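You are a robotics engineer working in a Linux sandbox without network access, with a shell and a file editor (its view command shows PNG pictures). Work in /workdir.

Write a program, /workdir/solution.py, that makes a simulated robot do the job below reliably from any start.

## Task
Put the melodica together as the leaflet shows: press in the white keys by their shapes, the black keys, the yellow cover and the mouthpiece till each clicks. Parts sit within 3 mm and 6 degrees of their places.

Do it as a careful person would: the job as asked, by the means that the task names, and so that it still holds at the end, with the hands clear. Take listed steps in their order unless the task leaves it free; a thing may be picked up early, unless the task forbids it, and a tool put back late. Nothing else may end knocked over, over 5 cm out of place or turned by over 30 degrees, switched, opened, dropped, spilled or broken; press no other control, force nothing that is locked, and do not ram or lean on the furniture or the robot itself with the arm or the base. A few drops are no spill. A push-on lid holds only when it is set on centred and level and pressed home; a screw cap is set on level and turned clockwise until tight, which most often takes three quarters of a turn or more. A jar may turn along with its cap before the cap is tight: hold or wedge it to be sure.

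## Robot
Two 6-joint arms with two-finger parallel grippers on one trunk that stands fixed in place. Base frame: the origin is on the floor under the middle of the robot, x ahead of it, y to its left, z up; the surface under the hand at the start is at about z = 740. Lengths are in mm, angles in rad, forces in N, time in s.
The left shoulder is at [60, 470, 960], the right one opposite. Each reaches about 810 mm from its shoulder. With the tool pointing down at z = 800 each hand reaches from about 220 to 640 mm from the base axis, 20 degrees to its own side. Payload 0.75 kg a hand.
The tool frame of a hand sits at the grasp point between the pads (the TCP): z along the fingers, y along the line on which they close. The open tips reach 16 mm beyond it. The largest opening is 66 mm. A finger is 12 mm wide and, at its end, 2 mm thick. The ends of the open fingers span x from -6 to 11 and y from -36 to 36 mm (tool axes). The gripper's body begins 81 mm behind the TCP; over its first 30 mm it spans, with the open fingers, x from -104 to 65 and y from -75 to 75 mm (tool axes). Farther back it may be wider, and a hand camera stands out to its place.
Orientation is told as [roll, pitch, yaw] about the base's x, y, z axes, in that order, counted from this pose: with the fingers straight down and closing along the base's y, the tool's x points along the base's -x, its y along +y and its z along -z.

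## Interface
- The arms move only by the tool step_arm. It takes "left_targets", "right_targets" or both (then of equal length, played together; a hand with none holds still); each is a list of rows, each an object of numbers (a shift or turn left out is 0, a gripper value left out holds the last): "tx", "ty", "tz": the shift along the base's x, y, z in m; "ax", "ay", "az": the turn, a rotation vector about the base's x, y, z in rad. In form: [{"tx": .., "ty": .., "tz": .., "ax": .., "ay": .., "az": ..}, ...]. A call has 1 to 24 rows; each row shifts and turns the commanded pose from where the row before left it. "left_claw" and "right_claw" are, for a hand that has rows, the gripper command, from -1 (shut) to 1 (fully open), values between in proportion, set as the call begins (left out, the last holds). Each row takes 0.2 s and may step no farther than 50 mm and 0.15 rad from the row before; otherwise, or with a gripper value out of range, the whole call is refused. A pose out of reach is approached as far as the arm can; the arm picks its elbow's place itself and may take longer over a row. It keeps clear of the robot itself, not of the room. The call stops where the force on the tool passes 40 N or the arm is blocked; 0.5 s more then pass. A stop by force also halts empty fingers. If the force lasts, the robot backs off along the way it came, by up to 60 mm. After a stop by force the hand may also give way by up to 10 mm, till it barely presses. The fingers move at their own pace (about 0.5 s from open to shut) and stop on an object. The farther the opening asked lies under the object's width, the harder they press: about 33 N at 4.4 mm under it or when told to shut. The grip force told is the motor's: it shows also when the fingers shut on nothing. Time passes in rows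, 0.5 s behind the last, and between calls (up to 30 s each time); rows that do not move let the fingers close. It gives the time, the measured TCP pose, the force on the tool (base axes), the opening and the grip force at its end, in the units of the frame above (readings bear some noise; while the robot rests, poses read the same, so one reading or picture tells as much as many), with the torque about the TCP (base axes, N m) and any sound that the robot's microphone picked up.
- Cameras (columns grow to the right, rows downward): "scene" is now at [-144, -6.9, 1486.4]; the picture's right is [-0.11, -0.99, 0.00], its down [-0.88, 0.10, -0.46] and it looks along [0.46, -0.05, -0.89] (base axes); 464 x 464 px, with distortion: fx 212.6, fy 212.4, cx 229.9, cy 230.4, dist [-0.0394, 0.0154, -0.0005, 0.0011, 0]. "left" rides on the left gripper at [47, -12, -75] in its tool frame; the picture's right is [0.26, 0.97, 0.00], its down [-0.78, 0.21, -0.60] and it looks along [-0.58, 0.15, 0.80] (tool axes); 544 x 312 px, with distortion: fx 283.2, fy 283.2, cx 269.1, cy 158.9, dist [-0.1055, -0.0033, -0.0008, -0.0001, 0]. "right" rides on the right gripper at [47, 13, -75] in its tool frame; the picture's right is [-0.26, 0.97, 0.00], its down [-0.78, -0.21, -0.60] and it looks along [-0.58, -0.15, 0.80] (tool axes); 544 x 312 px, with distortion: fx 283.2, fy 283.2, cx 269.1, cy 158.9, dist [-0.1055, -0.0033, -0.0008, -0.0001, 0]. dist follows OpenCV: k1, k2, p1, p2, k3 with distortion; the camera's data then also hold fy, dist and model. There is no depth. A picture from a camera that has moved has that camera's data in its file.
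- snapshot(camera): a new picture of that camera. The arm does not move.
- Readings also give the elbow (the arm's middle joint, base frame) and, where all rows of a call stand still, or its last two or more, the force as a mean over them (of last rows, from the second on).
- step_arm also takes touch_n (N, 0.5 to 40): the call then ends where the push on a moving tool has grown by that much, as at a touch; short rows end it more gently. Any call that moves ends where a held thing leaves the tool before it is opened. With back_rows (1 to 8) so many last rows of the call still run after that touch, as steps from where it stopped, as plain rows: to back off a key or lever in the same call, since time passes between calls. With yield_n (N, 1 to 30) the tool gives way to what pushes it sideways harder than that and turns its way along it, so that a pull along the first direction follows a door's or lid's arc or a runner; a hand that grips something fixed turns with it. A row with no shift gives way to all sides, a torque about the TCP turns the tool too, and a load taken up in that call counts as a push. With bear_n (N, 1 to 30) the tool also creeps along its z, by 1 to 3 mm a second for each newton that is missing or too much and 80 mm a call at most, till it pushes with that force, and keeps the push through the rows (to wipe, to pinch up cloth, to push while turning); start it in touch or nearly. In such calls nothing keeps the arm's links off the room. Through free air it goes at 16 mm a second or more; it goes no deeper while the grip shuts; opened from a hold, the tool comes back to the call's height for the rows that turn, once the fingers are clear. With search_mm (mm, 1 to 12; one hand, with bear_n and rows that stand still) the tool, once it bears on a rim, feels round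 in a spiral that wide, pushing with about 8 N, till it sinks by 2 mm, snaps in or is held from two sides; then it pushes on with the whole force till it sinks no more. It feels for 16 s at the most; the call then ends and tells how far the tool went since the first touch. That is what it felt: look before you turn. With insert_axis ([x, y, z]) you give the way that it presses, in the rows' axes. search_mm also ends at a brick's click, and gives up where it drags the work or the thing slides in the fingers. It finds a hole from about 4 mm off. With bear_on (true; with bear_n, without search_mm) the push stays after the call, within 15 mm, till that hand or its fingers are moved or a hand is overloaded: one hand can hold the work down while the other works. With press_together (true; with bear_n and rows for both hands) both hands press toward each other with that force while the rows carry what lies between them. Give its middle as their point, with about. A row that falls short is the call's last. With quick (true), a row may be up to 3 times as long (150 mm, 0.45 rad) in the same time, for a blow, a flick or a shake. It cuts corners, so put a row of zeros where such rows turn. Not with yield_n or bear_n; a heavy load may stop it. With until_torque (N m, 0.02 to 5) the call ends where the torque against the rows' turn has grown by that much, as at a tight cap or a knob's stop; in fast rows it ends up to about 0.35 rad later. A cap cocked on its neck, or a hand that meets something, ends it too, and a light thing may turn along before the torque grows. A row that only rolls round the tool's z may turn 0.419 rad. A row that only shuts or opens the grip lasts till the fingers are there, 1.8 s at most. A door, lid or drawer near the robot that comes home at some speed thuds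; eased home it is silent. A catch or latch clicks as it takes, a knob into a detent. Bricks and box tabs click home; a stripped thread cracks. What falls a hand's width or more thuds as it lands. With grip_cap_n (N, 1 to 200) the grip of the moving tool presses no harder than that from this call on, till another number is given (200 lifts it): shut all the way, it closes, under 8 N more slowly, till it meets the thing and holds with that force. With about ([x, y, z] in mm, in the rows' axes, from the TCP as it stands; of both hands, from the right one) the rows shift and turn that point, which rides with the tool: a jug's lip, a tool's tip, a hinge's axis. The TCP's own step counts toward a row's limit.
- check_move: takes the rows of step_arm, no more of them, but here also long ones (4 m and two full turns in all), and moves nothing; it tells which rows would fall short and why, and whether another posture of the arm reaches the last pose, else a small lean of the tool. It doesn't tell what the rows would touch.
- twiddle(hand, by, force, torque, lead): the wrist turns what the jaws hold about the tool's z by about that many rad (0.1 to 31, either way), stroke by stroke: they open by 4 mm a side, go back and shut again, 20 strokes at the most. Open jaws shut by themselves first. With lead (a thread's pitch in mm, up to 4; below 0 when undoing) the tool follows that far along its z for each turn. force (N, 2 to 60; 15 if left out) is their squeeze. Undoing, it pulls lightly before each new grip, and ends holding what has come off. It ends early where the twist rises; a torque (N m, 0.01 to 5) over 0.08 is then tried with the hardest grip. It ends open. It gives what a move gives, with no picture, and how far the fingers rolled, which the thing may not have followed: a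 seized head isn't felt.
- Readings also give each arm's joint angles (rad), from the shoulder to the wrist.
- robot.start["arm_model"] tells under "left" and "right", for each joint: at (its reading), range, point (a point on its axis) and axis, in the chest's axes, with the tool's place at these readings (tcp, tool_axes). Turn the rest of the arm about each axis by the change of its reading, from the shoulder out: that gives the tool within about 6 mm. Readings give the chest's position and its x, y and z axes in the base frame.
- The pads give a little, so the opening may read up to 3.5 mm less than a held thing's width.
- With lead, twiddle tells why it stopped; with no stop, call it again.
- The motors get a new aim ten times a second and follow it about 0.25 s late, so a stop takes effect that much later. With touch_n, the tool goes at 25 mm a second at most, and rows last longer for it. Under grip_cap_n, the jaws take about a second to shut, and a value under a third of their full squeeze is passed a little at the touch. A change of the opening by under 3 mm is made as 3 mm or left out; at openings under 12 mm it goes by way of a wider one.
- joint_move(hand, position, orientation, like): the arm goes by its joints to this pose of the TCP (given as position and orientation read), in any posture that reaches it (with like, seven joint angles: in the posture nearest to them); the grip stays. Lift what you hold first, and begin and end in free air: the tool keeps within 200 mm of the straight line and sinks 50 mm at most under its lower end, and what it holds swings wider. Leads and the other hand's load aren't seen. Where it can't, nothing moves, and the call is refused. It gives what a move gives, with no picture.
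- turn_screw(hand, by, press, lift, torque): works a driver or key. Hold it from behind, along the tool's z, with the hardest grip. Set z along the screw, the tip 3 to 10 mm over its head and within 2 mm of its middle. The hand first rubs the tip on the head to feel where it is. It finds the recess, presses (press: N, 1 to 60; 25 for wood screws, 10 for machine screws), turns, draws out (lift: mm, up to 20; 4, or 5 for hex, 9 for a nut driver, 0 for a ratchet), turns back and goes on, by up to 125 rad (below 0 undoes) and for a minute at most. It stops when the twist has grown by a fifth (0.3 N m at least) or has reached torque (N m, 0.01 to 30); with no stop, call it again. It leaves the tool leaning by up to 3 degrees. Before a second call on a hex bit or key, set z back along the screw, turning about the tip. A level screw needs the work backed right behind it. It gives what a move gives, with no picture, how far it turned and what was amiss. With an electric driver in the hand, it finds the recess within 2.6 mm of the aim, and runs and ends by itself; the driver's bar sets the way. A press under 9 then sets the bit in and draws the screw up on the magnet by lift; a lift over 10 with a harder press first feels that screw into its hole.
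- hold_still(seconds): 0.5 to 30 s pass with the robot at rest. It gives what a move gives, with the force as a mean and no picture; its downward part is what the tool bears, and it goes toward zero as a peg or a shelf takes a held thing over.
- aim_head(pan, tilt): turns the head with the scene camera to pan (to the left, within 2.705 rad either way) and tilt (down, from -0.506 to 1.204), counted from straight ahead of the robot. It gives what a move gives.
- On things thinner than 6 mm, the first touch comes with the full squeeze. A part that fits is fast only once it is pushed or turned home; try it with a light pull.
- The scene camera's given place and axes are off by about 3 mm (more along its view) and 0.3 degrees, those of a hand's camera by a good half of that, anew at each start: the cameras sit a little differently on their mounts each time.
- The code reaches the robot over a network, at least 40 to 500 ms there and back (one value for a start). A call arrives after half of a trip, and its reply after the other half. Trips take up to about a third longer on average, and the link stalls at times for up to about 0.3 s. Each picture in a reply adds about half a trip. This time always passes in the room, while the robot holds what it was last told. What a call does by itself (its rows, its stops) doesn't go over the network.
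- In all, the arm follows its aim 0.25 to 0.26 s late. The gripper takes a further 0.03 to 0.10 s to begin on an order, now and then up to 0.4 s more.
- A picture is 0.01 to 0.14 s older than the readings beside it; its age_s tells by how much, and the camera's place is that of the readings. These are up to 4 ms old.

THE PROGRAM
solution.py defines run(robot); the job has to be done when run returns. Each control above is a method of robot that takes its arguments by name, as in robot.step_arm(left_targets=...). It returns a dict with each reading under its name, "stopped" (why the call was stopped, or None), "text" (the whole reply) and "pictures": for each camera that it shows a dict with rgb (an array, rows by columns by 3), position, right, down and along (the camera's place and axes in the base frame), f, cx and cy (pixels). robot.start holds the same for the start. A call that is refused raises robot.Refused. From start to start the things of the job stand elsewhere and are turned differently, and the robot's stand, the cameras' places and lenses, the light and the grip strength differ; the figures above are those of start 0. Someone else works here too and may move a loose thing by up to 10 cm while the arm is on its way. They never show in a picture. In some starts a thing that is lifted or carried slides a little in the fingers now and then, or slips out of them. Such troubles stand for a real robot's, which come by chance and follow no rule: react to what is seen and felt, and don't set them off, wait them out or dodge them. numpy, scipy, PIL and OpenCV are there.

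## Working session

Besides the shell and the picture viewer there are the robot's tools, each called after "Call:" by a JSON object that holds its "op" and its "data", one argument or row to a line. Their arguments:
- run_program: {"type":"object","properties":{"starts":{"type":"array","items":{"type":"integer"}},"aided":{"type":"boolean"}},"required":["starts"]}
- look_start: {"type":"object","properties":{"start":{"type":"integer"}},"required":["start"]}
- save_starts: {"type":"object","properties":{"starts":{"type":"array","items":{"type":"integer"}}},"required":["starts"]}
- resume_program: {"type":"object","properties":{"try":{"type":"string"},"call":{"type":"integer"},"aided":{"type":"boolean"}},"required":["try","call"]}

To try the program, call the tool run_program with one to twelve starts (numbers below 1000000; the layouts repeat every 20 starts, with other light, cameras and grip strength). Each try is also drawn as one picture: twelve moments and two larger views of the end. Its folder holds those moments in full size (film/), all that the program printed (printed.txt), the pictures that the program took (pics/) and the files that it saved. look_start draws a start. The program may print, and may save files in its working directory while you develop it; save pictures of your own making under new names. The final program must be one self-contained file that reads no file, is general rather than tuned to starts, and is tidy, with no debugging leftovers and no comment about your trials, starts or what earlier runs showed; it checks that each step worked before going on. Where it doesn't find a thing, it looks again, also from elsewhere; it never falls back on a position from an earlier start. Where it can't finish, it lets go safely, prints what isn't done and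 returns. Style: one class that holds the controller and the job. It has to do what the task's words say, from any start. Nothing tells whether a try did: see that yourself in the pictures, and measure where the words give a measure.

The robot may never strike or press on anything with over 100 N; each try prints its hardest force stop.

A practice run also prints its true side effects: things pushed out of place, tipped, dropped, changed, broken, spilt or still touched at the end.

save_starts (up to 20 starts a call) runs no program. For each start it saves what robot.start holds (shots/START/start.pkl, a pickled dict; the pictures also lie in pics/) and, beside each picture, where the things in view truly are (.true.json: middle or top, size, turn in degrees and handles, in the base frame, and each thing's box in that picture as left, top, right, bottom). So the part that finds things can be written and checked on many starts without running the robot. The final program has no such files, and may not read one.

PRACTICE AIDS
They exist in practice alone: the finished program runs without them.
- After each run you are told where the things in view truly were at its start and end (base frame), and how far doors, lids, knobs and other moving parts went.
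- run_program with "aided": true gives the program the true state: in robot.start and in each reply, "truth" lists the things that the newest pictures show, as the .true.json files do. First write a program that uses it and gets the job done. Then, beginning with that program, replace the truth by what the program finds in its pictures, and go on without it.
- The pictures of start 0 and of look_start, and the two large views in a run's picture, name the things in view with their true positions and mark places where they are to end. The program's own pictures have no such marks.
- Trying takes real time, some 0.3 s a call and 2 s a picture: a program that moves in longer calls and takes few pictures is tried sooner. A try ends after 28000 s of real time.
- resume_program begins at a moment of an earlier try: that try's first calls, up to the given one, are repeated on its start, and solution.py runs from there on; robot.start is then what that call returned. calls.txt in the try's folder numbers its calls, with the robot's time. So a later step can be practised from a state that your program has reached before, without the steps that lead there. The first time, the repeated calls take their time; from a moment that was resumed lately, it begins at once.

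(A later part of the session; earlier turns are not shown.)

```bash
cd /workdir && cat src/p6_survey.py src/p8_handling.py
```

```text
    # ------------------------------------------------------------ the table

    def survey(self):
        """Find the table's edges, the leaflet and the body in the scene camera's pictures."""
        self.leaflet_solids = []
        first = self.overview()
        self.mark_out(find_mat([first], self.table))
        for hand in HANDS:
            self.park(hand)
        view = self.overview()
        mat = find_mat([first, view], self.table)
        self.leaflet_solids = [placed(LEAFLET, find_leaflet(view, mat))]
        self.mark_out(mat)
        view.clear[silhouette(view, self.leaflet_solids) > 0] = 0
        self.body = find_body(view, self.mat)

    def mark_out(self, mat):
        """Take the table's top as given, and keep the arms off the walls beyond its far and right edges."""
        far, side = mat.half + 10
        self.mat = mat
        self.fixtures = TRUNK + self.leaflet_solids + [placed(box(xs, ys, (0, 1200)), mat.pose) for xs, ys in (
            ((far, far + 500), (-1500, 1500)), ((-1500, far + 500), (-side - 500, -side)))]

    def sweep(self, hand):
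        """Pictures that show each place on a hand's side of the table about three times."""
        far, side = self.mat.half
        cells = carry(self.mat.pose, corners_of(np.arange(far - 20, -far, -30), np.arange(15 - side, side, 30), [10]))
        cells = cells[(cells[:, 0] > 180) & (cells[:, 1] * SIDE[hand] > -30)
                      & (norm(cells[:, :2] - SHOULDER[hand][:2], axis=1) < 760)]
        cells = cells[outside(*self.leaflet_solids, cells) > 0]
        self.park(OTHER[hand])
        self.grip(hand, FULL_OPENING, 1)
        tools = self.viewpoints(hand, cells, (200, 290), 0.5, 400)
        probe = self.blank_view(hand)
        seen = []
        for tool in tools:
            probe.pose = tool @ self.arms[hand].mount
            eye = probe.pose[:3, 3]
            seen.append(sample(probe.clear, pixels_of(probe, cells)) * (norm(cells - eye, axis=1) < 370)
                        * ~hidden(cells, eye, TRUNK[:1] + self.leaflet_solids))
        seen, need, chosen = np.array(seen), np.full(len(cells), 3.0), []
        while len(seen) and (seen @ need).max() > 22:
            chosen.append((seen @ need).argmax())
            need = np.maximum(need - seen[chosen[-1]], 0)
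            seen[norm(tools[:, :3, 3] - tools[chosen[-1], :3, 3], axis=1) < 50] = 0
        return self.tour(hand, tools[chosen])

    def work_solids(self):
        return ([placed(one, self.body) for one in BODY.solids]
                + [placed(one, self.body @ part.pose) for part in self.seated for one in SHAPES[part.kind].solids[:2]])

    def ground(self):
        """The table and what stands on it, but for the loose parts."""
        return [box((0, 1200), (-1000, 1000), (600, self.table - 1))] + self.work_solids() + self.rack_solids()

    def rack_solids(self):
        return [placed(one, rack.pose) for rack in self.racks for one in rack.shape.solids]

    def track_racks(self, views, point):
        """The racks stand loose: measure anew the one near a point, if the views show it well."""
        screens = [one for part in self.parts for one in solids_of(part)[:2]] + self.ground()[1:5]
        for rack in [rack for rack in self.racks if norm(rack.pose[:3, 3] - point) < 240]:
            fits = []
            for start in rack.pose @ flat_poses((0, -6, 6, -12, 12), (0, -10, 10), 0, [0]):
                fits.append(fit_edges(views, rack.shape, start, stiffness((5, 5, 0.2), (0.1, 0.1, 2)), (8, 5, 3, 2), screens))
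                if fits[0].count < 100 or fits[-1].share > 0.7:
                    break
            fit = max(fits, key=lambda fit: fit.share + 0.05 * (fit is fits[0]))
            if fit.count >= 100 and fit.share > 0.6:
                self.note("rack", len(fits), fit.share, fit.count, twist(inverse(rack.pose) @ fit.pose)[[0, 1, 5]] * U[[0, 1, 5]])
                rack.pose = fit.pose

    def take_stock(self):
        """Look over the whole table for the racks and the loose parts."""
        views = [view for hand in HANDS for view in self.sweep(hand)]
        self.note("stock", views=views)
        self.mark_out(trim_mat(views, self.mat, self.table))
        cells, shares = self.materials_over(views, np.zeros(3), np.inf)
        woods = clumps(cells[(shares["wood"] > 0.5) & (cells[:, 2] < cells[0, 2] + 1)], 10)
        racks = [find_rack(views, wood, self.table) for wood in woods[:2] if len(wood) > 1200]
        self.racks = [rack for rack in racks if rack.share > 0.3]
        self.parts = find_parts(views, cells, shares, self.ground())
        for part in self.parts[::-1]:
            if part.kind in STANDS and part.pose[2, 3] > self.table + 11:
                level = flat_pose(*part.pose[:3, 3], yaw_of(part.pose))
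                self.stands[part.kind] = [placed(one, level) for one in STANDS[part.kind]]

    def views_round(self, hand, point, count):
        """So many pictures of a point, from different sides."""
        self.grip(hand, FULL_OPENING, 1)
        self.park(OTHER[hand])
        tools = self.viewpoints(hand, point, (200, 270), 0.6)
        return self.tour(hand, tools[far_apart((tools @ self.arms[hand].mount)[:, :3, 3], count)])

    def look_about(self, point):
        """Look anew at the parts that lie round a point."""
        point = np.r_[point[:2], self.table + 15]
        views = self.views_round("left" if point[1] > 0 else "right", point, 5)
        self.track_racks(views, point)
        found = find_parts(views, *self.materials_over(views, point, 170), self.ground())
        for part in found:
            part.failures = max([old.failures for old in self.parts if overlap(part, old)], default=0)
        self.note("about", point, *[(p.kind, centre_of(p), p.share) for p in found], pic=(views, [(SHAPES[p.kind], p.pose) for p in found]))
        found = [part for part in found if norm(centre_of(part) - point) < 140]
        self.parts = found + [old for old in self.parts if norm(centre_of(old) - point) > 100
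                              and not any(overlap(part, old) for part in found)]

    def materials_over(self, views, point, radius):
        """Cells over the table round a point, and how far the views agree on each material in them."""
        far, side = self.mat.half - 8
        cells = carry(self.mat.pose, corners_of(np.arange(far, -far, -3), np.arange(-side, side, 3), (4, 10, 16, 22, 28, 34)))
        cells = cells[(cells[:, 0] > 150) & (norm(cells[:, :2] - point[:2], axis=1) < radius)
                      & (outside(*self.leaflet_solids, cells) > 8)].astype(np.float32)
        top = [placed(box((x, x + far), (y, y + side / 2), (-1, 0)), self.mat.pose)
               for x in (-far, 0) for y in side * np.arange(-1, 1, 0.5)]
        screens = TRUNK + self.leaflet_solids + self.work_solids()
        return cells, occupancy(views, cells, lambda view: table_materials(view, top, screens))

    def search_body(self):
        """Look for a missing part that lies on the body or leans on it."""
        views = [view for hand in HANDS for view in self.views_round(hand, carry(self.body, BODY_Z * UP), 4)]
        self.note("search", views=views)
        self.body = fit_edges(views, self.work(), self.body, reaches=(14, 9, 5, 3, 2), **self.body_prior(4, 2)).pose
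        cells = carry(self.body, corners_of(np.arange(-190, 190, 3), np.arange(-120, 120, 3), np.arange(4, 62, 4)))
        cells = cells[np.min([outside(one, cells) for one in self.work_solids() + self.leaflet_solids], 0) > 3]
        shares = occupancy([without(view, TRUNK + self.leaflet_solids) for view in views], cells,
                           lambda view: foreign_materials(view, len(self.seated), self.body), self.ground()[1:5])
        known = self.parts + [Record(kind=part.kind, pose=self.body @ part.pose) for part in self.seated]
        found = find_parts(views, cells, shares, self.ground(), [kind for kind in SHAPES if self.missing(kind) > 0], 0.55)
        self.note("  found", *[(p.kind, carry(inverse(self.body), centre_of(p)), p.share, p.merit) for p in found])
        for part in found:
            if part.merit > 0.18 and self.missing(part.kind) > 0 and not any(overlap(part, other) for other in known):
                self.parts.append(part)

    def missing(self, kind):
        """How many parts of a kind are neither in the body nor known to lie anywhere."""
        return sum(other == kind for other, _ in JOB) - sum(part.kind == kind for part in self.seated + self.parts)

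    def on_body(self, part):
        x, y, z = np.abs(carry(inverse(self.body) @ part.pose, SHAPES[part.kind].points)).T
        return ((x < 133) & (y < 63) & (z > PLATE_Z)).any()

    # ------------------------------------------------------------ handling parts

    def above(self, hand, tool):
        """The tool pose, raised till the hand and its load are over all the low things."""
        gap = self.arm_room(hand, self.joints_for(hand, tool), self.clutter(), 10)[0]
        return shifted(tool, (10 - gap) * UP)

    def rise(self, hand):
        """Lift a hand clear; a part that brings the body along is fast in it, and is set back and let go."""
        start, held = self.tool(hand), self.arms[hand].held
        goal = self.above(hand, start)
        if apart(goal, start)[0] < 3:
            return
        if held and self.on_body(Record(kind=held.kind, pose=start @ held.pose)):
            self.straight(hand, shifted(start, 22 * UP), 6, free=False)
            fit = fit_edges([self.look(hand)], self.work(), self.body, reaches=(14, 9, 5, 3),
                            screens=self.load_solids(hand, self.tool(hand)), **self.body_prior(4, 2))
            self.note("lifted", fit.share, fit.count)
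            if fit.count > 60 and fit.share < 0.42:
                self.body_astray = True
                self.doubts.append(start[:3, 3])
                self.straight(hand, start, 4, free=False)
                self.let_go(hand, held.width + 6)
                raise Setback("the part is fast in the body")
        self.straight(hand, self.above(hand, self.tool(hand)), free=False)

    def settle(self, hand, goal, within=1.2):
        """Go straight to a pose, and again while the readings put the tool beside it."""
        gap = np.inf
        for _ in range(4):
            stopped = not self.straight(hand, goal)
            before, gap = gap, apart(self.tool(hand), goal)[0]
            if stopped or gap > max(4.5, 0.8 * before):
                self.forget_command(hand)
                raise Setback("the %s hand was stopped" % hand)
            if gap < within:
                break

    def let_go(self, hand, opening):
        """Open the fingers and draw them back."""
        self.arms[hand].held = None
        self.grip(hand, opening, 3)
        self.straight(hand, self.tool(hand) @ pose(-WITHDRAWAL * UP), 9, free=False)
        self.rise(hand)

    def take(self, hand, part, hold, solids, prior=None, gently=False):
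        """Close a hand on a part, steering by its own camera. Without a prior, the part is known to lie still."""
        views, expected = [], part.pose
        if prior is None:
            prior = seen_from(stiffness((2, 2, 0.3), (1, 1, 4)), inverse(expected) @ pose(centre_of(part)))
        screens = [one for one in solids if outside(one, carry(expected, SHAPES[part.kind].corners)).min() < 25]
        self.grip(hand, hold.opening + 14, 1)
        self.travel(hand, self.above(hand, expected @ hold.pose @ STAND_OFF))
        try:
            for back, within in ((24, 3), (0, 1.2)):
                views.append(self.look(hand))
                fit = fit_part(views, part.kind, part.pose, prior, screens,
                               [shifted(expected, shift) for shift in ring((0, 0, 0), 2, 5, 6)])
                self.note("take", hand, fit.share, fit.count, fit.lead, twist(inverse(expected @ hold.pose) @ fit.pose @ hold.pose) * U, pic=(views[-1:], [(SHAPES[part.kind], fit.pose)]))
                if fit.count > 15 and fit.share < 0.48:
                    raise Setback("the part is not where it was")
                if fit.count > 15:
                    part.pose = fit.pose
                if back and any(part is other for other in self.parts):
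                    self.track_racks(views, centre_of(part))
                    tips = hand_points(hand, round(hold.opening), True)[0]
                    if room(part.pose @ hold.pose, tips, self.rack_solids(), 1)[0] < -1.2:
                        raise Setback("a rack is in the way")
                self.grip(hand, hold.opening, 1)
                self.settle(hand, part.pose @ hold.pose @ pose(-back * UP), within)
            error = inverse(part.pose @ hold.pose) @ self.tool(hand)
            self.grip(hand, 0, 9 if gently else 4, GENTLE_GRIP if gently else FULL_GRIP)
            width = self.opening(hand) + PAD_GIVE
            self.note("grip", twist(error) * U, width, hold.width)
            if abs(width - hold.width) > 3.5 and not gently or width < 4:
                raise Setback("the fingers missed the part")
        except Setback:
            self.let_go(hand, hold.opening)
            raise
        self.arms[hand].held = Record(kind=part.kind, width=width, pose=inverse(hold.pose @ squared(error)))

    def pick_up(self, hand, part, hold, gently=False):
        """Take a part from where it lies and lift it clear."""
        try:
            self.take(hand, part, hold, self.obstacles(part)[1:], gently=gently)
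        except Setback:
            part.failures += 1
            self.doubts.append(centre_of(part))
            raise
        self.forget([part])
        self.rise(hand)

    def forget(self, parts):
        self.parts = [part for part in self.parts if all(part is not other for other in parts)]

    def bring_out(self, kind):
        """Draw a part that cannot be held properly where it lies nearer, or lay it or its neighbour on a free spot."""
        wanted, options = self.wanted(kind), []
        for part, hand in itertools.product(self.parts, HANDS):
            gap = min((norm(centre_of(part) - centre_of(other)) for other in wanted), default=np.inf)
            for plan, action in ((self.awkward_picks, self.move_aside), (self.rakes, self.rake))[:2 * (gap < 70)]:
                ways = plan(hand, part)
                ways.cost += 25 * (gap > 0) + self.doubt_costs(part, ways)
                options += [(action, hand, part, way) for way in each(varied(ways, 1))]
        if not options:
            self.forget(wanted)
            raise Setback("no %s is within reach" % NAMES[kind])
        action, hand, part, way = min(options, key=lambda option: option[3].cost)
        self.note("nudge", action.__name__, part.kind, hand, centre_of(part), [o[3].cost for o in options], carry(way.pose, TIP), way.pose[:3, 1], way.pose[:3, 2])
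        action(hand, part, way)

    def move_aside(self, hand, part, hold):
        self.pick_up(hand, part, hold, gently=True)
        self.put_down(hand)

    def rake(self, hand, part, stroke):
        """Draw the fingertips along the table; where they ride on the part, the arm's give presses them on it."""
        part.failures += 1
        self.doubts.append(centre_of(part) + stroke.pull / 2)
        self.grip(hand, stroke.opening, 1)
        self.travel(hand, self.above(hand, stroke.pose))
        self.settle(hand, shifted(stroke.pose, 20 * UP), 2)
        self.settle(hand, shifted(stroke.pose, 3 * UP))
        for share in (0.03, 1):
            self.straight(hand, shifted(stroke.pose, share * stroke.pull - stroke.raised * UP), 6, free=False)
        self.straight(hand, shifted(self.tool(hand), 20 * UP), 6, free=False)
        self.rise(hand)

    def hold_of(self, hand):
        """The hold that a hand has, as a record of one."""
        held = self.arms[hand].held
        return Record(pose=inverse(held.pose)[None], width=np.array([held.width]), cost=np.zeros(1))

    def track_held(self, hand, views, screens=()):
        """Measure anew how a part sits between a hand's fingers; tells whether that was plain to see."""
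        held, tip = self.arms[hand].held, self.tool(hand) @ pose(TIP)
        prior = seen_from(stiffness((2, 0.15, 1), (0.4, 3, 0.4)), inverse(held.pose) @ pose(TIP))
        starts = [tip @ pose((x, 0, z), (0, turn, 0)) @ pose(-TIP) @ held.pose for turn, (x, z)
                  in itertools.product((0, 0.15, -0.15, 0.3, -0.3, 0.5, -0.5), ((0, 0), (0, 4), (4, 2), (-4, 2)))]
        fit = fit_part(views, held.kind, starts[0], prior, screens, starts[1:])
        self.note("held", hand, fit.share, fit.count, fit.lead, twist(inverse(tip) @ fit.pose @ inverse(held.pose) @ pose(TIP)) * U, pic=(views, [(SHAPES[held.kind], fit.pose), (self.work(), self.body)]))
        if fit.share > 0.45:
            held.pose = inverse(self.tool(hand)) @ fit.pose
        return fit.share > 0.45 and fit.lead > 3

    def check_shape(self, hand, views):
        """Lay a held white key aside if its tail turns out to be cut in another way."""
        held = self.arms[hand].held
        shares = {kind: fit_edges(views, shaded(kind), self.tool(hand) @ held.pose, stiffness(0.5, 0.3), (3, 2),
                                  self.ground()[1:]).share for kind in TAIL}
        self.note("shape", held.kind, list(shares.values()))
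        if max(shares.values()) > shares[held.kind] + 0.06:
            self.rise(hand)
            self.put_down(hand)
            raise Setback("the key has another shape")

    def grip_higher(self, hand):
        """Shift the fingers up a part that stands on its pegs, too near to let it topple."""
        held, before = self.arms[hand].held, self.tool(hand)
        self.grip(hand, held.width + 3, 3)
        self.straight(hand, shifted(before, 3 * UP), 3, free=False)
        self.grip(hand, 0, 4)
        self.note("regrip", twist(inverse(before) @ self.tool(hand)) * U, self.opening(hand))
        held.pose = inverse(squared(inverse(before) @ self.tool(hand))) @ held.pose

    def hand_over(self, giver, hold):
        """Pass the part to the other hand, which takes it by this hold."""
        taker, held, offers = OTHER[giver], self.arms[giver].held, self.offers(giver)
        relative = held.pose @ hold.pose
        cost = self.meeting_costs(giver, offers, relative) + 0.1 * (
            self.meeting_costs(giver, offers, relative @ STAND_OFF) + strain(self.joints_for(giver, offers.pose @ STAND_OFF)))
        for tool in offers.pose[np.argsort(cost)[:np.isfinite(cost).sum()]]:
            q = self.joints_for(taker, tool @ relative @ [np.eye(4), STAND_OFF])
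            forearm = self.arm_obstacles(giver, self.joints_for(giver, tool))[:1]
            if (self.arm_room(taker, q, self.fixtures + forearm).min() > 15
                    and self.arm_room(giver, self.joints_for(giver, tool), self.fixtures + self.clutter())[0] > 12):
                break
        else:
            raise Setback("the hands cannot meet")
        self.travel(giver, tool)
        self.track_held(giver, [self.look(giver)])
        if np.isinf(self.passing_costs(giver, some(self.hold_of(giver), 0), some(hold, None), np.inf)[0]):
            raise Setback("the part has shifted in the fingers")
        hold.opening = hold.width + 12
        self.take(taker, Record(kind=held.kind, pose=self.tool(giver) @ held.pose), hold, [],
                  seen_from(stiffness((2, 1, 1.5), (0.7, 3, 0.7)), inverse(held.pose) @ pose(TIP)))
        self.let_go(giver, held.width + 10)
        self.track_held(taker, [self.look(taker)])

    def put_down(self, hand):
        """Lay what a hand holds on a free spot of the table, in easy reach and away from the edges."""
        held, count = self.arms[hand].held, 12000
        tools = self.downward(count, 1.1)
        points = carry(held.pose, SHAPES[held.kind].points[::4])
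        tools[:, :2, 3] = self.dice.uniform((260, -30), (600, 580), (count, 2)) * [1, SIDE[hand]]
        tools[:, 2, 3] = self.table + 1.5 - spread_out(tools, points)[..., 2].min(1)
        solids = self.obstacles()
        inland = (self.mat.half - np.abs(spread_out(inverse(self.mat.pose) @ tools, points)[..., :2])).min((1, 2))
        cost = (self.stance_costs(hand, tools, held.width + 12, solids) + np.ptp(spread_out(tools, points)[..., 2], axis=1) / 5
                + barrier(room(tools, points, solids[1:], 50) - 3, 15) + barrier(inland - 65, 15)
                + np.maximum(norm(tools[:, :2, 3] - SHOULDER[hand][:2], axis=1) - 470, 0) / 25)
        if np.isinf(cost.min()):
            raise Setback("there is no room to put the part down")
        goal = tools[cost.argmin()]
        self.travel(hand, self.above(hand, goal))
        self.straight(hand, goal, 8, free=False)
        self.doubts.append(goal[:3, 3])
        self.let_go(hand, held.width + 12)

    def holder(self):
        return next((hand for hand in HANDS if self.arms[hand].held), None)

    def clear_doubts(self, kind):
        """Look again wherever parts may have moved, and for those that are missing."""
        if self.doubts or not self.wanted(kind):
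            self.forget([part for part in self.parts if self.on_body(part)])
            while self.doubts:
                self.look_about(self.doubts.pop())
            if max(map(self.missing, SHAPES)) > 0:
                self.search_body()
            stale = self.attempts[len(self.seated)] % 4 == 0 and not any(map(self.on_body, self.parts))
            if stale or not self.wanted(kind):
                self.take_stock()

    def fetch(self, kind, seat):
        """Get a part into a hand that can set it into the seat."""
        if not self.holder():
            choice = self.choose_pick(kind, seat)
            for _ in range(2):
                if not choice:
                    self.bring_out(kind)
                    self.clear_doubts(kind)
                    choice = self.choose_pick(kind, seat)
            if not choice:
                raise Setback("no %s can be held properly" % NAMES[kind])
            part, hand, chain = choice
            self.note("PICK", kind, hand, centre_of(part), part.pose[2, :3], chain.cost, *[(carry(h.pose, TIP), h.pose[:3, 2]) for h in chain.holds])
            self.pick_up(hand, part, chain.holds[0])
            self.track_held(hand, [self.look(hand)])
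        for _ in range(4):
            hand = self.holder()
            chain = self.chain_onward(hand, kind, seat)
            self.note("CHAIN", hand, chain.cost, *[(carry(h.pose, TIP), h.pose[:3, 2]) for h in chain.holds])
            if len(chain.holds) == 1:
                return hand
            if not chain.holds:
                break
            self.hand_over(hand, chain.holds[1])
        self.put_down(self.holder())
        raise Setback("the part could not be set from that hold")
```

```bash
cd /workdir && cat src/p4_finding.py; cat pc.py sh.py; grep -n "found\|about\|rack\|stock" runs/055_start615/trace.txt | cut -c1-420 | head -40
```

```text
# ---------------------------------------------------------------- finding things

TABLE_DEPTH = 660.0
MAT_COLOUR = np.array([102.0, 123.0, 101.0])


def tints(rgb):
    """How green and how warm each colour is, whatever its brightness."""
    red, green, blue = np.moveaxis(np.log(rgb + np.float32(5)), -1, 0)
    return 2 * green - red - blue, red - blue


def balance(images):
    """The gains that give the green mat its usual colour in a camera's pictures."""
    rgb = np.vstack([image[::3, ::3].reshape(-1, 3) for image in images])
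    green, warm = tints(rgb)
    mat = rgb[(green > 0.28) & (np.abs(warm) < 0.4) & (rgb[:, 1] > 50)]
    return MAT_COLOUR / np.median(mat, 0) if len(mat) > 100 else np.ones(3)


def materials(view):
    """A mask for each colour that things here have."""
    green, warm = tints(cv2.GaussianBlur(view.rgb, (0, 0), 0.6))
    value = view.rgb.max(2)
    masks = dict(mat=(green > 0.2) & (np.abs(warm) < 0.33) & (value > 35),
                 teal=(warm < -0.45) & (value > 40),
                 yellow=(warm > 0.6) & (green > 0.52) & (value > 60),
                 wood=(warm > 0.33) & (green < 0.45) & (value > 35),
                 pale=(green < 0.2) & (np.abs(warm) < 0.3) & (value > 72),
                 dark=(green < 0.22) & (np.abs(warm) < 0.36) & (value <= 72))
    return {name: mask * view.clear for name, mask in masks.items()}


def patches(mask):
    """The pixels of each connected patch of a mask, the largest patch first."""
    _, labels, stats, _ = cv2.connectedComponentsWithStats(mask.astype(np.uint8))
    return [np.argwhere(labels == i + 1)[:, ::-1] for i in np.argsort(-stats[1:, 4]) if stats[i + 1, 4] >= 30]


def rectangle(points, z):
    """Pose, with x along the longer side, and half sizes of the smallest rectangle round points."""
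    middle, size, angle = cv2.minAreaRect(points[:, :2].astype(np.float32))
    return flat_pose(*middle, z, (angle + 90 * (size[0] < size[1])) * DEG), np.sort(size)[::-1] / 2


def flat_poses(xs, ys, z, yaws):
    """All the upright poses on a grid."""
    grid = np.array(list(itertools.product(xs, ys, [z], yaws)))
    poses = np.tile(np.eye(4), (len(grid), 1, 1))
    poses[:, :3, :3], poses[:, :3, 3] = rotations(2, grid[:, 3]), grid[:, :3]
    return poses


def spread_out(poses, points):
    """The same points carried to each of the poses."""
    return np.einsum("nij,kj->nki", poses[:, :3, :3], np.asarray(points, float)) + poses[:, None, :3, 3]


def find_mat(views, z):
    """The table's top: its pose, with x leading away from the robot, and its half sizes."""
    pieces = [on_level(view, pixels, z) for view in views
              for pixels in patches(cv2.morphologyEx(materials(view)["mat"], cv2.MORPH_OPEN, disc(2)))]
    pieces = [points for points in pieces if norm(points.mean(0) - pieces[0].mean(0)) < 800]
    if not pieces:
        raise Setback("the table was not found")
    p, half = rectangle(np.vstack(pieces), z)
    unseen = max(TABLE_DEPTH / 2 - half[1], 0)
    return Record(pose=flat_pose(*p[:3, 3], yaw_of(p) % np.pi - np.pi / 2) @ pose((-unseen, 0, 0)),
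                  half=half[::-1] + (unseen, 0))


def trim_mat(views, mat, z):
    """The table's top with each edge moved to where the green ends in these closer views."""
    steps, edges = np.arange(-60.0, 60, 2), np.zeros((2, 2))
    masks = [materials(view)["mat"] for view in views]
    for axis, (i, side) in itertools.product((0, 1), enumerate((-1, 1))):
        spans = [np.linspace(40 - half, half - 40, 40) for half in mat.half]
        spans[axis] = side * (mat.half[axis] + steps)
        points = carry(mat.pose, corners_of(*spans, [z - mat.pose[2, 3]]))
        votes = sum((sample(mask, pixels_of(view, points)) - 0.3 * sample(view.clear, pixels_of(view, points)))
                    * (norm(points - view.pose[:3, 3], axis=1) < 500) for view, mask in zip(views, masks))
        profile = np.cumsum(votes.reshape(*map(len, spans)).sum(1 - axis))
        edges[axis, i] = side * (mat.half[axis] + steps[profile.argmax()] * (profile.max() > max(profile[-1], 0) + 20))
    return Record(pose=mat.pose @ pose((*edges.mean(1), z - mat.pose[2, 3])), half=np.ptp(edges, axis=1) / 2)


def find_body(view, mat):
    """Where the body stands, but for which way round."""
    teal = materials(view)["teal"] * silhouette(view, [box(*np.outer(mat.half, (-1, 1)), (0, BODY_Z))], mat.pose)
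    pieces, z = patches(cv2.morphologyEx(teal, cv2.MORPH_CLOSE, disc(1))), mat.pose[2, 3]
    outlines = [rectangle(on_level(view, np.vstack(pieces[:last + 1]), z + BODY_Z / 2), z) for last in range(len(pieces))]
    outlines = [(norm(half - (140, 75)), p) for p, half in outlines if 120 < half[0] < 170 and 45 < half[1] < 110]
    if not outlines:
        raise Setback("the body was not found")
    return min(outlines, key=lambda outline: outline[0])[1]


def find_leaflet(view, mat):
    """The pose at which the leaflet's white margin stands out best from the mat."""
    masks = materials(view)

    def rim(inset):
        sides = [(0, side * (211 - inset), z) for side in (1, -1) for z in range(10, 150, 10)]
        return carry(LEAFLET_LEAN, sides + [(0, y, inset) for y in range(-200, 201, 10)])

    best = mat.pose
    for span, turn in ((260, 0.3), (24, 0.06)):
        steps = np.linspace(-span, span, 33 if span > 50 else 13)
        poses = best @ flat_poses(steps, steps, 0, np.linspace(-turn, turn, 9))
        inner, outer = (pixels_of(view, spread_out(poses, rim(inset))) for inset in (7, -9))
        merit = (sample(masks["pale"], inner) * (0.2 + sample(masks["mat"], outer))).sum(1)
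        best = poses[merit.argmax()]
    return best


def table_materials(view, top, screens):
    """A view's materials, with a mask of where it shows the table's top."""
    return materials(view) | {"shown": view.clear * silhouette(view, top) * (1 - grown(silhouette(view, screens), 3))}


def foreign_materials(view, count, body):
    """A view's materials but for those of the body and the parts in it; pale on pale shows by its edges alone."""
    masks, own = materials(view), np.zeros_like(view.clear)
    for kind, name in (("black", "dark"), ("cover", "yellow")):
        solids = [placed(one, seat) for other, seat in JOB[:count] if other == kind for one in SHAPES[kind].solids]
        own |= grown(silhouette(view, solids, body), 2)
        masks[name] = cv2.morphologyEx(masks[name] * (1 - own), cv2.MORPH_OPEN, disc(2))
    own[tuple(np.round(visible_edges(view, assembled(count), body).pixels[:, ::-1]).astype(int).T)] = 1
    edges = cv2.Canny(cv2.GaussianBlur(view.rgb, (0, 0), 0.8), 30, 55) * (1 - grown(own | (view.clear == 0), 3))
    between = cv2.morphologyEx(grown(edges * masks["pale"] > 0, 2), cv2.MORPH_CLOSE, disc(11))
    masks["pale"] *= between | (1 - grown(silhouette(view, assembled(count).solids, body), 2))
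    return masks | {"shown": view.clear}


def occupancy(views, points, masks_of, screens=()):
    """For each material, the share of the views of each point that show it there."""
    counts = collections.defaultdict(lambda: np.zeros(len(points), np.float32))
    for view in views:
        near = np.flatnonzero(((points - view.pose[:3, 3]) ** 2).sum(1) < 430 ** 2)
        pixels, masks = pixels_of(view, points[near]), masks_of(view)
        shown = (sample(masks["shown"], pixels) > 0.99) & ~hidden(points[near], view.pose[:3, 3], screens)
        for name, mask in masks.items():
            counts[name][near[shown]] += sample(mask, pixels[shown])
    return {name: counts[name] / np.maximum(counts["shown"], 1) for name in ("yellow", "dark", "pale", "wood")}


def clumps(points, gap):
    """The groups into which gaps of this size divide the points, the largest first."""
    if not len(points):
        return []
    tree = cKDTree(points)
    _, labels = connected_components(tree.sparse_distance_matrix(tree, gap, output_type="coo_matrix"), directed=False)
    return [points[labels == label] for label in np.argsort(-np.bincount(labels))]


def best_views(views, points, count):
    """The views that show most of the points from near by, and from different sides."""
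    rays = np.array([view.pose[:3, 3] for view in views]) - points.mean(0)
    merit = np.array([sample(view.clear, pixels_of(view, points)).mean() for view in views]) ** 2 \
        / np.maximum(norm(rays, axis=1), 200) * (norm(rays, axis=1) < 460)
    chosen = []
    while len(chosen) < count and merit.max() > 0:
        chosen.append(merit.argmax())
        merit *= np.minimum(norm(unit(rays) - unit(rays[chosen[-1]]), axis=1) / 0.7, 1)
    return [views[i] for i in chosen]


def find_rack(views, wood, z):
    """The rack that explains a clump of wood-coloured points best."""
    tree, middle = cKDTree(wood[:, :2]), rectangle(wood, z)[0]
    steps = np.linspace(-24, 24, 7)
    views, best = best_views(views, wood[::20], 5), None
    for shape, turn in itertools.product((WHITE_RACK, BLACK_RACK), (0, np.pi / 2)):
        length, width, _ = shape.corners.max(0) - 3
        poses = middle @ flat_poses(steps, steps, 0, turn + np.linspace(-0.24, 0.24, 7))
        inner = spread_out(poses, corners_of(np.linspace(-length, length, 12), np.linspace(-width, width, 12), [0]))
        start = poses[np.minimum(tree.query(inner[..., :2])[0], 8).sum(1).argmin()]
        fit = fit_edges(views, shape, start, stiffness((10, 10, 0.5), (0.2, 0.2, 5)), (12, 8, 5, 3, 2))
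        if best is None or fit.share > best.share:
            best = Record(shape=shape, pose=fit.pose, share=fit.share)
    return best


def main_bar(points, length, width):
    """Which of the points make up the fullest straight bar, and its pose with y along it."""
    centres = points[::len(points) // 80 + 1]
    offsets = (points - centres[:, None])[None] @ rotations(2, np.arange(24) * np.pi / 24)[:, None]
    within = (np.abs(offsets[..., 0]) < length / 2 + 2) & (np.abs(offsets[..., 1]) < width)
    fullness = (within * (1 - (offsets[..., 1] / width) ** 2) ** 4).sum(-1)
    within = within[np.unravel_index(fullness.argmax(), fullness.shape)]
    mean = points[within].mean(0)
    along = np.linalg.svd((points[within] - mean) * [1, 1, 0.7], full_matrices=False)[2][0]
    across = unit(np.cross(along, UP) + 1e-9)
    ends = np.percentile((points[within] - mean) @ along, (1, 99))
    return within, pose(mean + along * ends.mean(), np.c_[across, along, np.cross(across, along)]), np.ptp(ends)


def ways_to_lie(kind, bar, rolls):
    """Poses of a part that lies along a bar, either way round and rolled by so many degrees."""
    lengthwise = pose(turn=np.pi / 2 * UP * (1 - LENGTHWISE[kind])) @ pose(-CENTRES[kind])
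    return [bar @ pose(turn=turn * UP) @ pose(turn=(0, roll * DEG, 0)) @ lengthwise
            for turn in (0, np.pi)[:1 if kind == "cover" else 2] for roll in rolls if not roll or kind != "mouthpiece"]


def best_fit(views, guesses, solids):
    """Which of the guesses, each a kind and a pose, the views bear out best when it is refined."""
    fits = [Record(kind=kind, pose=p, failures=0) for kind, p in guesses]
    for reaches, count, keep in (((9, 5), 3, 6), ((6, 3), 5, 3), ((3, 2, 2), 5, 1)):
        for fit in fits:
            shape = SHAPES[fit.kind]
            corners = carry(fit.pose, shape.corners)
            screens = [one for one in solids[1:] if count > 3 and outside(one, corners).min() < 25]
            prior = stiffness(6, (8, 1, 8) if fit.kind == "cover" else 12)
            vars(fit).update(vars(fit_edges(views[:count], shape, fit.pose, prior, reaches, screens)))
            sunk = -min(outside(one, carry(fit.pose, shape.points)).min() for one in solids[:1] + screens)
            odds = fit.share + 0.015 * fit.pose[2, 2] - 0.025 * np.clip(sunk - 1.5, 0, 8)
            fit.merit = (odds - 0.3) * fit.count / (fit.count + 100)
        fits = sorted(fits, key=lambda fit: -fit.merit)[:keep]
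    return fits[0]


def cover_on_stand(views, bar, table):
    """The cover as it lies level on its stand along a bar, which is the likeliest way for it to lie."""
    start = flat_pose(*bar[:2, 3], table + STAND_HEIGHT, yaw_of(bar) + np.pi / 2)
    fit = max((fit_edges(views, SHAPES["cover"], p, stiffness((6, 6, 0.1), (0.1, 0.05, 8)), (9, 6, 3, 2, 2))
               for p in start @ flat_poses((-14, 0, 14), (-4, 4), 0, [0])), key=lambda fit: fit.share)
    return Record(**vars(fit), kind="cover", failures=0, merit=(fit.share - 0.1) * fit.count / (fit.count + 100))


def part_along(views, kinds, bar, solids):
    """The part of one of these kinds that lies along a bar, the usual ways to lie being tried first."""
    fits = [cover_on_stand(views, bar, solids[0].corners[:, 2].max() + 1)] if kinds == ["cover"] else []
    usual, odd = ((0, 90, 270), (45, 135, 180, 225, 315)) if kinds == ["black"] else ((0, 180), (35, 90, 270, 325))
    for rolls, slides in ((usual, [0]), (odd, [0]), (usual, (-14, 14))):
        fits.append(best_fit(views, [(kind, p) for kind in kinds for slide in slides
                                     for p in ways_to_lie(kind, bar @ pose((0, slide, 0)), rolls)], solids))
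        if fits[-1].share > 0.82:
            break
    return max(fits, key=lambda fit: fit.merit)


def find_parts(views, cells, shares, solids, sought=SHAPES, least=0.72):
    """The loose parts among the cells. The first of the solids is the table, the others lie on it."""
    parts = []
    for material, kinds, length, width in (("yellow", ["cover"], 268, 22), ("dark", ["black"], 66, 14),
                                           ("pale", [*TAIL, "mouthpiece"], 112, 14)):
        kinds = [kind for kind in kinds if kind in sought]
        for points in clumps(cells[shares[material] > least], 7)[:24 * bool(kinds)]:
            for _ in range(5):
                if len(points) < 24:
                    break
                within, bar, extent = main_bar(points, length, width)
                near = best_views(views, points[within], 5)
                if extent < length / 3 or not near:
                    break
                part = part_along(near, kinds, bar, solids)
                if part.share > 0.55 and part.count > 50:
                    parts.append(part)
                    outline = carry(part.pose, SHAPES[part.kind].points)
                    own = cKDTree(outline * [1, 1, 0.4]).query(points * [1, 1, 0.4])[0] < 0.8 * width
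                    within = own if own[within].mean() > 0.5 else own | within
                points = points[~within]
    distinct = []
    for part in sorted(parts, key=lambda part: -part.merit):
        if not any(overlap(part, other) for other in distinct):
            distinct.append(part)
    return distinct


def solids_of(part):
    return [placed(one, part.pose) for one in SHAPES[part.kind].solids]


def centre_of(part):
    return carry(part.pose, CENTRES[part.kind])


def overlap(part, other):
    """Whether two parts take up much the same room."""
    points = carry(part.pose, SHAPES[part.kind].points)
    return np.mean(np.min([outside(one, points) for one in solids_of(other)], 0) < 2.5) > 0.35
# pc.py RUN call...  -> v/a.png raw pictures of these snapshot calls
import sys,glob,os
from sheet import sheet
run='runs/'+sys.argv[1]
snaps=[int(l.split()[0]) for l in open(run+'/calls.txt') if 'snapshot' in l]
pics=sorted([f for f in glob.glob(run+'/pics/*.png') if not os.path.basename(f).startswith('000_')],key=lambda f:int(os.path.basename(f).split('_')[0]))
print(len(snaps),len(pics))
m=dict(zip(snaps,pics)); ns=[max(k for k in m if k<=int(a)) for a in sys.argv[2:]]
sheet([m[n] for n in ns],'v/a.png',int(os.environ.get('C',3)),float(os.environ.get('SC',1)),[str(n) for n in ns])
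from exp4 import *
run=sys.argv[1]; ims=[];lab=[]; sc=float(os.environ.get('SC',1.5))
for n in sys.argv[2:]:
    d=loadd(run,n)
    for v in d['views']: ims.append(draw(v,[] if os.environ.get('RAW') else d['shapes'],sc)); lab.append(n+v.hand[0])
sheet(ims,'v/a.png',int(os.environ.get('C',2)),1,lab)
5:#126 t210 stock
16:#149 t259 rack 1 0.78 1078 [-0.1 0.3 -0.0]
17:#149 t259 about [422.9 -239.1 754.7] (M [474.2 -357.3 762.8] 0.93) (R [475.5 -267.0 762.9] 0.92) (R [478.7 -309.0 762.9] 0.90) (L [331.1 -309.1 762.8] 0.91) (M [353.2 -180.3 749.9] 0.89) (R [479.4 -221.5 762.6] 0.87) (M [331.0 -263.2 762.7] 0.87) (L [332.9 -353.4 763.2] 0.92) (R [399.2 -283.4 750.9] 0.89) (L [328.2 -312.7 759.2] 0.62)
20:#152 t274 rack 1 0.87 109 [-0.1 -0.4 -0.0]
152:#315 t477 rack 1 0.88 120 [0.0 0.2 -0.1]
206:#385 t572 rack 1 0.85 165 [0.1 0.2 0.1]
288:#507 t726 rack 1 0.73 104 [1.0 0.3 0.2]
324:#554 t788 rack 1 0.80 1550 [-0.9 -0.6 -0.2]
325:#554 t788 about [328.2 -312.7 754.7] (M [473.9 -357.0 763.0] 0.94) (R [398.9 -283.3 750.8] 0.91) (R [474.9 -266.7 763.1] 0.92)
327:#576 t828   found (L [-172.6 -53.9 6.9] 0.67 0.11)
328:#640 t922 stock
332:#662 t972   found
333:#724 t1054 stock
337:#745 t1098   found
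338:#807 t1187 stock
342:#828 t1237   found
343:#897 t1334 stock
347:#918 t1381   found
348:#986 t1482 stock
352:#1006 t1521   found (black [-175.5 -43.6 26.7] 0.78 0.32) (black [-168.6 -44.7 31.0] 0.77 0.26) (black [-153.9 -49.1 51.9] 0.74 0.24)
353:#1070 t1608 stock
357:#1091 t1654   found
358:#1156 t1741 stock
362:#1178 t1791   found
363:#1244 t1878 stock
367:#1264 t1927   found
368:#1329 t2025 stock
```

```bash
cd /workdir && sed -n 1,22p runs/055_start615/trace.txt | cut -c1-330; SC=1.5 python sh.py 055_start615 554; cat src/p2_models.py | sed -n 1,140p
```

```text
#60 t106 holes (0 11) ((30 31 28 28 32 29 32 31 34 30 20) (33 34 25 24 32 31 33 32 29 32 24))
#60 t106 mount left (0.47 0.47 0.47 0.47 0.30 0.47 0.47 0.47 0.47 0.18 0.47 0.24 0.25 0.25 0.30 0.47 0.46 0.16 0.16 0.18 0.07 0.12 0.10 0.13 0.09) [-2.6 -0.6 2.1 -0.0 -0.4 0.0]
#60 t106 mount right (0.46 0.46 0.46 0.18 0.46 0.46 0.40 0.46 0.16 0.46 0.46 0.46 0.46 0.10 0.46 0.13 0.13 0.18 0.11 0.16 0.14 0.09 0.14 0.01 0.11) [-0.1 1.7 -1.7 0.1 -0.5 -0.1]
#60 t106 arms [1.3 1.8 1.1 1.5 1.3 1.4 2.0 0.7 1.6 1.8 1.0 2.2 1.9 2.0 1.5 1.2 1.3 1.1 1.0 0.6 0.7 0.5] 2.05
#126 t210 stock
#126 t210 MARK 0 cpu 31.48
#126 t210 PICK L right [332.1 -398.4 763.2] [0.0 -0.0 1.0] 12.16 ([-2.7 49.0 4.7] [0.0 -0.5 -0.9]) ([0.0 -49.0 7.3] [0.0 -0.0 -1.0])
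#129 t231 take right 0.92 65 11.55 [0.4 0.4 -0.1 0.3 -0.2 -0.7]
#132 t234 take right 0.86 136 22.47 [0.7 0.3 -0.6 -0.1 -0.7 -0.7]
#135 t238 grip [0.6 -0.4 -0.8 -0.0 0.4 0.0] 15.10 14.85
#137 t239 held right 0.64 47 3.79 [-0.3 0.0 0.4 -0.0 -1.0 0.1]
#137 t239 CHAIN right 11.03 ([-2.7 48.8 6.2] [0.0 -0.5 -0.9]) ([0.0 -49.0 7.3] [0.0 -0.0 -1.0])
#138 t243 UPSET stopped in row 12 (right hand): the held thing left the tool; the commanded pose is now the measured one
#138 t243 SETBACK the part slipped out of the fingers
#138 t243 MARK 0 cpu 34.45
#149 t259 rack 1 0.78 1078 [-0.1 0.3 -0.0]
#149 t259 about [422.9 -239.1 754.7] (M [474.2 -357.3 762.8] 0.93) (R [475.5 -267.0 762.9] 0.92) (R [478.7 -309.0 762.9] 0.90) (L [331.1 -309.1 762.8] 0.91) (M [353.2 -180.3 749.9] 0.89) (R [479.4 -221.5 762.6] 0.87) (M [331.0 -263.2 762.7] 0.87) (L [332.9 -353.4 763.2] 0.92) (R [399.2 -283.4 750.9] 0.89) (L [328.2 -312.7 759.2]
#149 t259 PICK L right [333.1 -353.2 763.0] [0.0 -0.0 1.0] 12.15 ([-2.7 49.0 3.3] [0.0 -0.5 -0.9]) ([0.0 -49.0 7.3] [0.0 -0.0 -1.0])
#152 t274 take right 0.92 65 9.69 [0.6 0.3 -0.2 0.1 -0.4 -0.3]
#152 t274 rack 1 0.87 109 [-0.1 -0.4 -0.0]
#155 t276 take right 0.88 136 19.89 [1.0 0.4 -0.7 0.2 -1.0 -0.4]
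#158 t280 grip [0.2 -0.3 -0.1 0.3 -0.2 -0.3] 15.10 14.85


# ---------------------------------------------------------------- the gripper

TIP = np.array([3.45, 0.0, 15.4])
FULL_OPENING, PAD_GIVE = 66.0, 1.0
GENTLE_GRIP, FULL_GRIP = 7, 200


@functools.lru_cache(200)
def finger_blades(opening):
    half = opening / 2
    return [solid(np.vstack([corners_of((-1.3, 8.2), s * (half + np.array([0.1, 1.56])), [15.4]),
                             corners_of((-20.4, 18.5), s * (half + np.array([5.3, 25.0])), [-37.15])]))
            for s in (1, -1)]


@functools.lru_cache(200)
def finger_solids(opening):
    half = opening / 2
    knuckle = [(-20.4, -37), (18.5, -37), (25.5, -45), (27.5, -51), (24, -58), (17, -74), (-21, -74), (-28, -55)]
    return finger_blades(opening) + [
        solid([(x, s * (half + y), z) for x, z in knuckle for y in (5.3, 26.5)]) for s in (1, -1)]


@functools.lru_cache(None)
def palm_solids(hand):
    camera_y = -13 * SIDE[hand]
    housing = [(-121, -121), (-108, -95), (-98, -95), (-58, -113), (-38, -116), (-38, -136), (-78, -141)]
    return [box((-22, 18), (-77, 77), (-99, -72)),
            solid(np.vstack([corners_of((-41, 33), (-25, 25), (-102, -88)),
                             corners_of((-22, 18), (-77, 77), (-99, -88))])),
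            box((17, 63), (camera_y - 12, camera_y + 12), (-95, -71)),
            box((-41, 16), (-26, 26), (-136, -98)),
            solid([(x, y, z) for x, z in housing for y in (-26, 26)]),
            solid(np.vstack([ring((0, 0, z), 2, 45, 8) for z in (-228, -130)]))]


def hand_solids(hand, opening):
    return finger_solids(opening) + palm_solids(hand)


@functools.lru_cache(None)
def hand_points(hand, opening, fine):
    """Points all over a gripper's fingertips, and over the rest of it."""
    points = skin(hand_solids(hand, opening), 11 if fine else 24)
    if fine:
        blades = skin(finger_blades(opening), 2.5)
        pads = corners_of((-3, 0, 3, 6, 9.7), np.array([1, -1]) * (opening / 2 + 1.5), (11, 16))
        points = np.vstack([points, blades[blades[:, 2] > -8], pads])
    return points[points[:, 2] > -20], points[points[:, 2] <= -20]


def arm_solids(hand, q, opening):
    tool, elbow, wrist = forward(hand, q)
    forearm = pose(elbow, rotations(2, q[0]) @ rotations(1, q[1] + q[2]))
    return [placed(FOREARM_SOLID, forearm)] + [placed(one, tool) for one in hand_solids(hand, opening)]


OUTLINE = solid(np.vstack([one.corners for one in hand_solids("left", 30)])).corners
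FOREARM_RADIUS = 45.0
FOREARM_SOLID = solid(np.vstack([ring((0, 0, z), 2, FOREARM_RADIUS, 8) for z in (-40, FOREARM)]))
TRUNK = [box((-300, 177), (-610, 610), (772, 834))] + [
    solid(np.vstack([ring((*SHOULDER[hand][:2], z), 2, 85, 8) for z in (830, 1010)])) for hand in HANDS]


# ---------------------------------------------------------------- the melodica

PITCH = 21.5
PLATE_Z, BODY_Z, PEG_LENGTH, HOLE_RADIUS = 24.5, 36.5, 9.0, 2.7
WHITE_ORDER = ("L", "M", "R", "L", "M", "M", "R", "L", "M", "R")
TAIL = {"L": (-10.15, 4.7), "M": (-4.7, 4.7), "R": (-4.7, 10.15)}
WHITE_X, WHITE_Y = PITCH * (np.arange(10) - 4.5), -6.5
BLACK_X, BLACK_Y = PITCH * np.array([-4.0, -3, -1, 0, 1, 3, 4]), 16.6
COVER_Y = 49.8
# The gaps between black keys that are just as wide as a fingertip, which would wedge in them.
NARROWS = BLACK_X[:-1][np.diff(BLACK_X) < 1.5 * PITCH] + PITCH / 2
PEGS = {kind: [(0, -36), (np.mean(TAIL[kind]), 36)] for kind in TAIL}
PEGS.update(black=[(0, -22.0), (0, 24.0)], cover=[(-119, 0), (119, 0)])
KEY_SEATS = ([(kind, pose((x, WHITE_Y, PLATE_Z))) for kind, x in zip(WHITE_ORDER, WHITE_X)]
             + [("black", pose((x, BLACK_Y, PLATE_Z))) for x in BLACK_X])
HOLES = np.array([carry(seat, (*peg, 0)) for kind, seat in KEY_SEATS for peg in PEGS[kind]])


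def peg_solids(kind):
    return [solid(np.vstack([ring((*peg, z), 2, radius) for z, radius in ((0, 2.5), (-6.5, 2.5), (-PEG_LENGTH, 1))]))
            for peg in PEGS[kind]]


def white_solids(kind):
    return [box((-10.15, 10.15), (-56, -11.1), (0, 12)), box(TAIL[kind], (-11.1, 56), (0, 12))] + peg_solids(kind)


def black_solids():
    ridge = np.vstack([corners_of((-4.5, 4.5), (-32.8, 15.4), [11.8]), corners_of((-4.3, 4.3), (-27.7, 15.4), [20.6])])
    return [box((-4.5, 4.5), (-32.8, 32.7), (0, 11.8)), solid(ridge)] + peg_solids("black")


def mouthpiece_solids():
    profiles = (((0, 5.6), (12.5, 5.6), (14, 4.6)), ((0, 10), (-14, 10), (-20.5, 8.6)),
                ((-20.5, 8.6), (-45.5, 7.1), (-48, 4.8)))
    return [solid(np.vstack([ring((x, 0, 0), 0, radius, 16) for x, radius in profile])) for profile in profiles]


def cover_solids():
    return [solid(np.vstack([corners_of((-134, 134), (-16, 16), (1, 7.4)),
                             corners_of((-133, 133), (-15, 15), (0, 8.4))]))] + peg_solids("cover")


def rack_solids(length, width, rails, height):
    return [box((-length / 2, length / 2), (-width / 2, width / 2), (0, 5))] + [
        box((side * x - 3, side * x + 3), (-width / 2, width / 2), (5, height)) for x in rails for side in (1, -1)]


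def hole_rims(centres):
    """The rims of holes in a level face, as a shape."""
    outward = np.tile(ring((0, 0, 0), 2, 1, 8), (len(centres), 1))
    points, up = np.repeat(centres, 8, 0) + HOLE_RADIUS * outward, np.tile(UP, (len(outward), 1))
    return Record(solids=[], points=points, corners=points, along=np.cross(up, outward),
                  faces=np.stack([up, -outward], 1), across=9 * np.stack([outward, -up], 1),
                  sharp=np.ones(len(points), bool), tone=np.full(len(points), LIGHT))


BODY = shape_of([box((side * 108.5, side * 135), (-65, 66.5), (0, BODY_Z)) for side in (1, -1)]
                + [box((-108.5, 108.5), (50.5, 66.5), (0, BODY_Z)),
                   box((-108.5, 108.5), (-64.6, 50.5), (0, PLATE_Z))], 4)
# How the body may lie when one of its edges rests on something.
PROPPED = [pose(8 * UP, side * np.array(turn)) for turn in ((0.12, 0, 0), (0, 0.06, 0)) for side in (1, -1)]
SHAPES = {kind: shape_of(white_solids(kind), 2.5, LIGHT) for kind in TAIL}
SHAPES.update(black=shape_of(black_solids(), 1.8, DARK), cover=shape_of(cover_solids(), 3, YELLOW),
              mouthpiece=shape_of(mouthpiece_solids(), 2, LIGHT))
WHITE_RACK = shape_of(rack_solids(264, 220, (46, 94), 17), 6)
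BLACK_RACK = shape_of(rack_solids(170, 180, (36, 60), 17), 6)
LEAFLET_LEAN = pose(turn=(0, 0.55, 0))
LEAFLET = solid(np.vstack([carry(LEAFLET_LEAN, corners_of((-3, 6), (-215, 215), (0, 307))),
                           corners_of([170], (-215, 215), [0])]))
STAND_HEIGHT = 14.0
STANDS = {"cover": [box((side * 80, side * 90), (-23, 23), (-STAND_HEIGHT, 0)) for side in (1, -1)]
          + [box((-80, 80), (-9, 9), (-STAND_HEIGHT, 4 - STAND_HEIGHT))],
          "mouthpiece": [box((-49, 11), (-18, 18), (-16, -10)), box((-22, 8), (-16.5, 16.5), (-16, -4))]}
```

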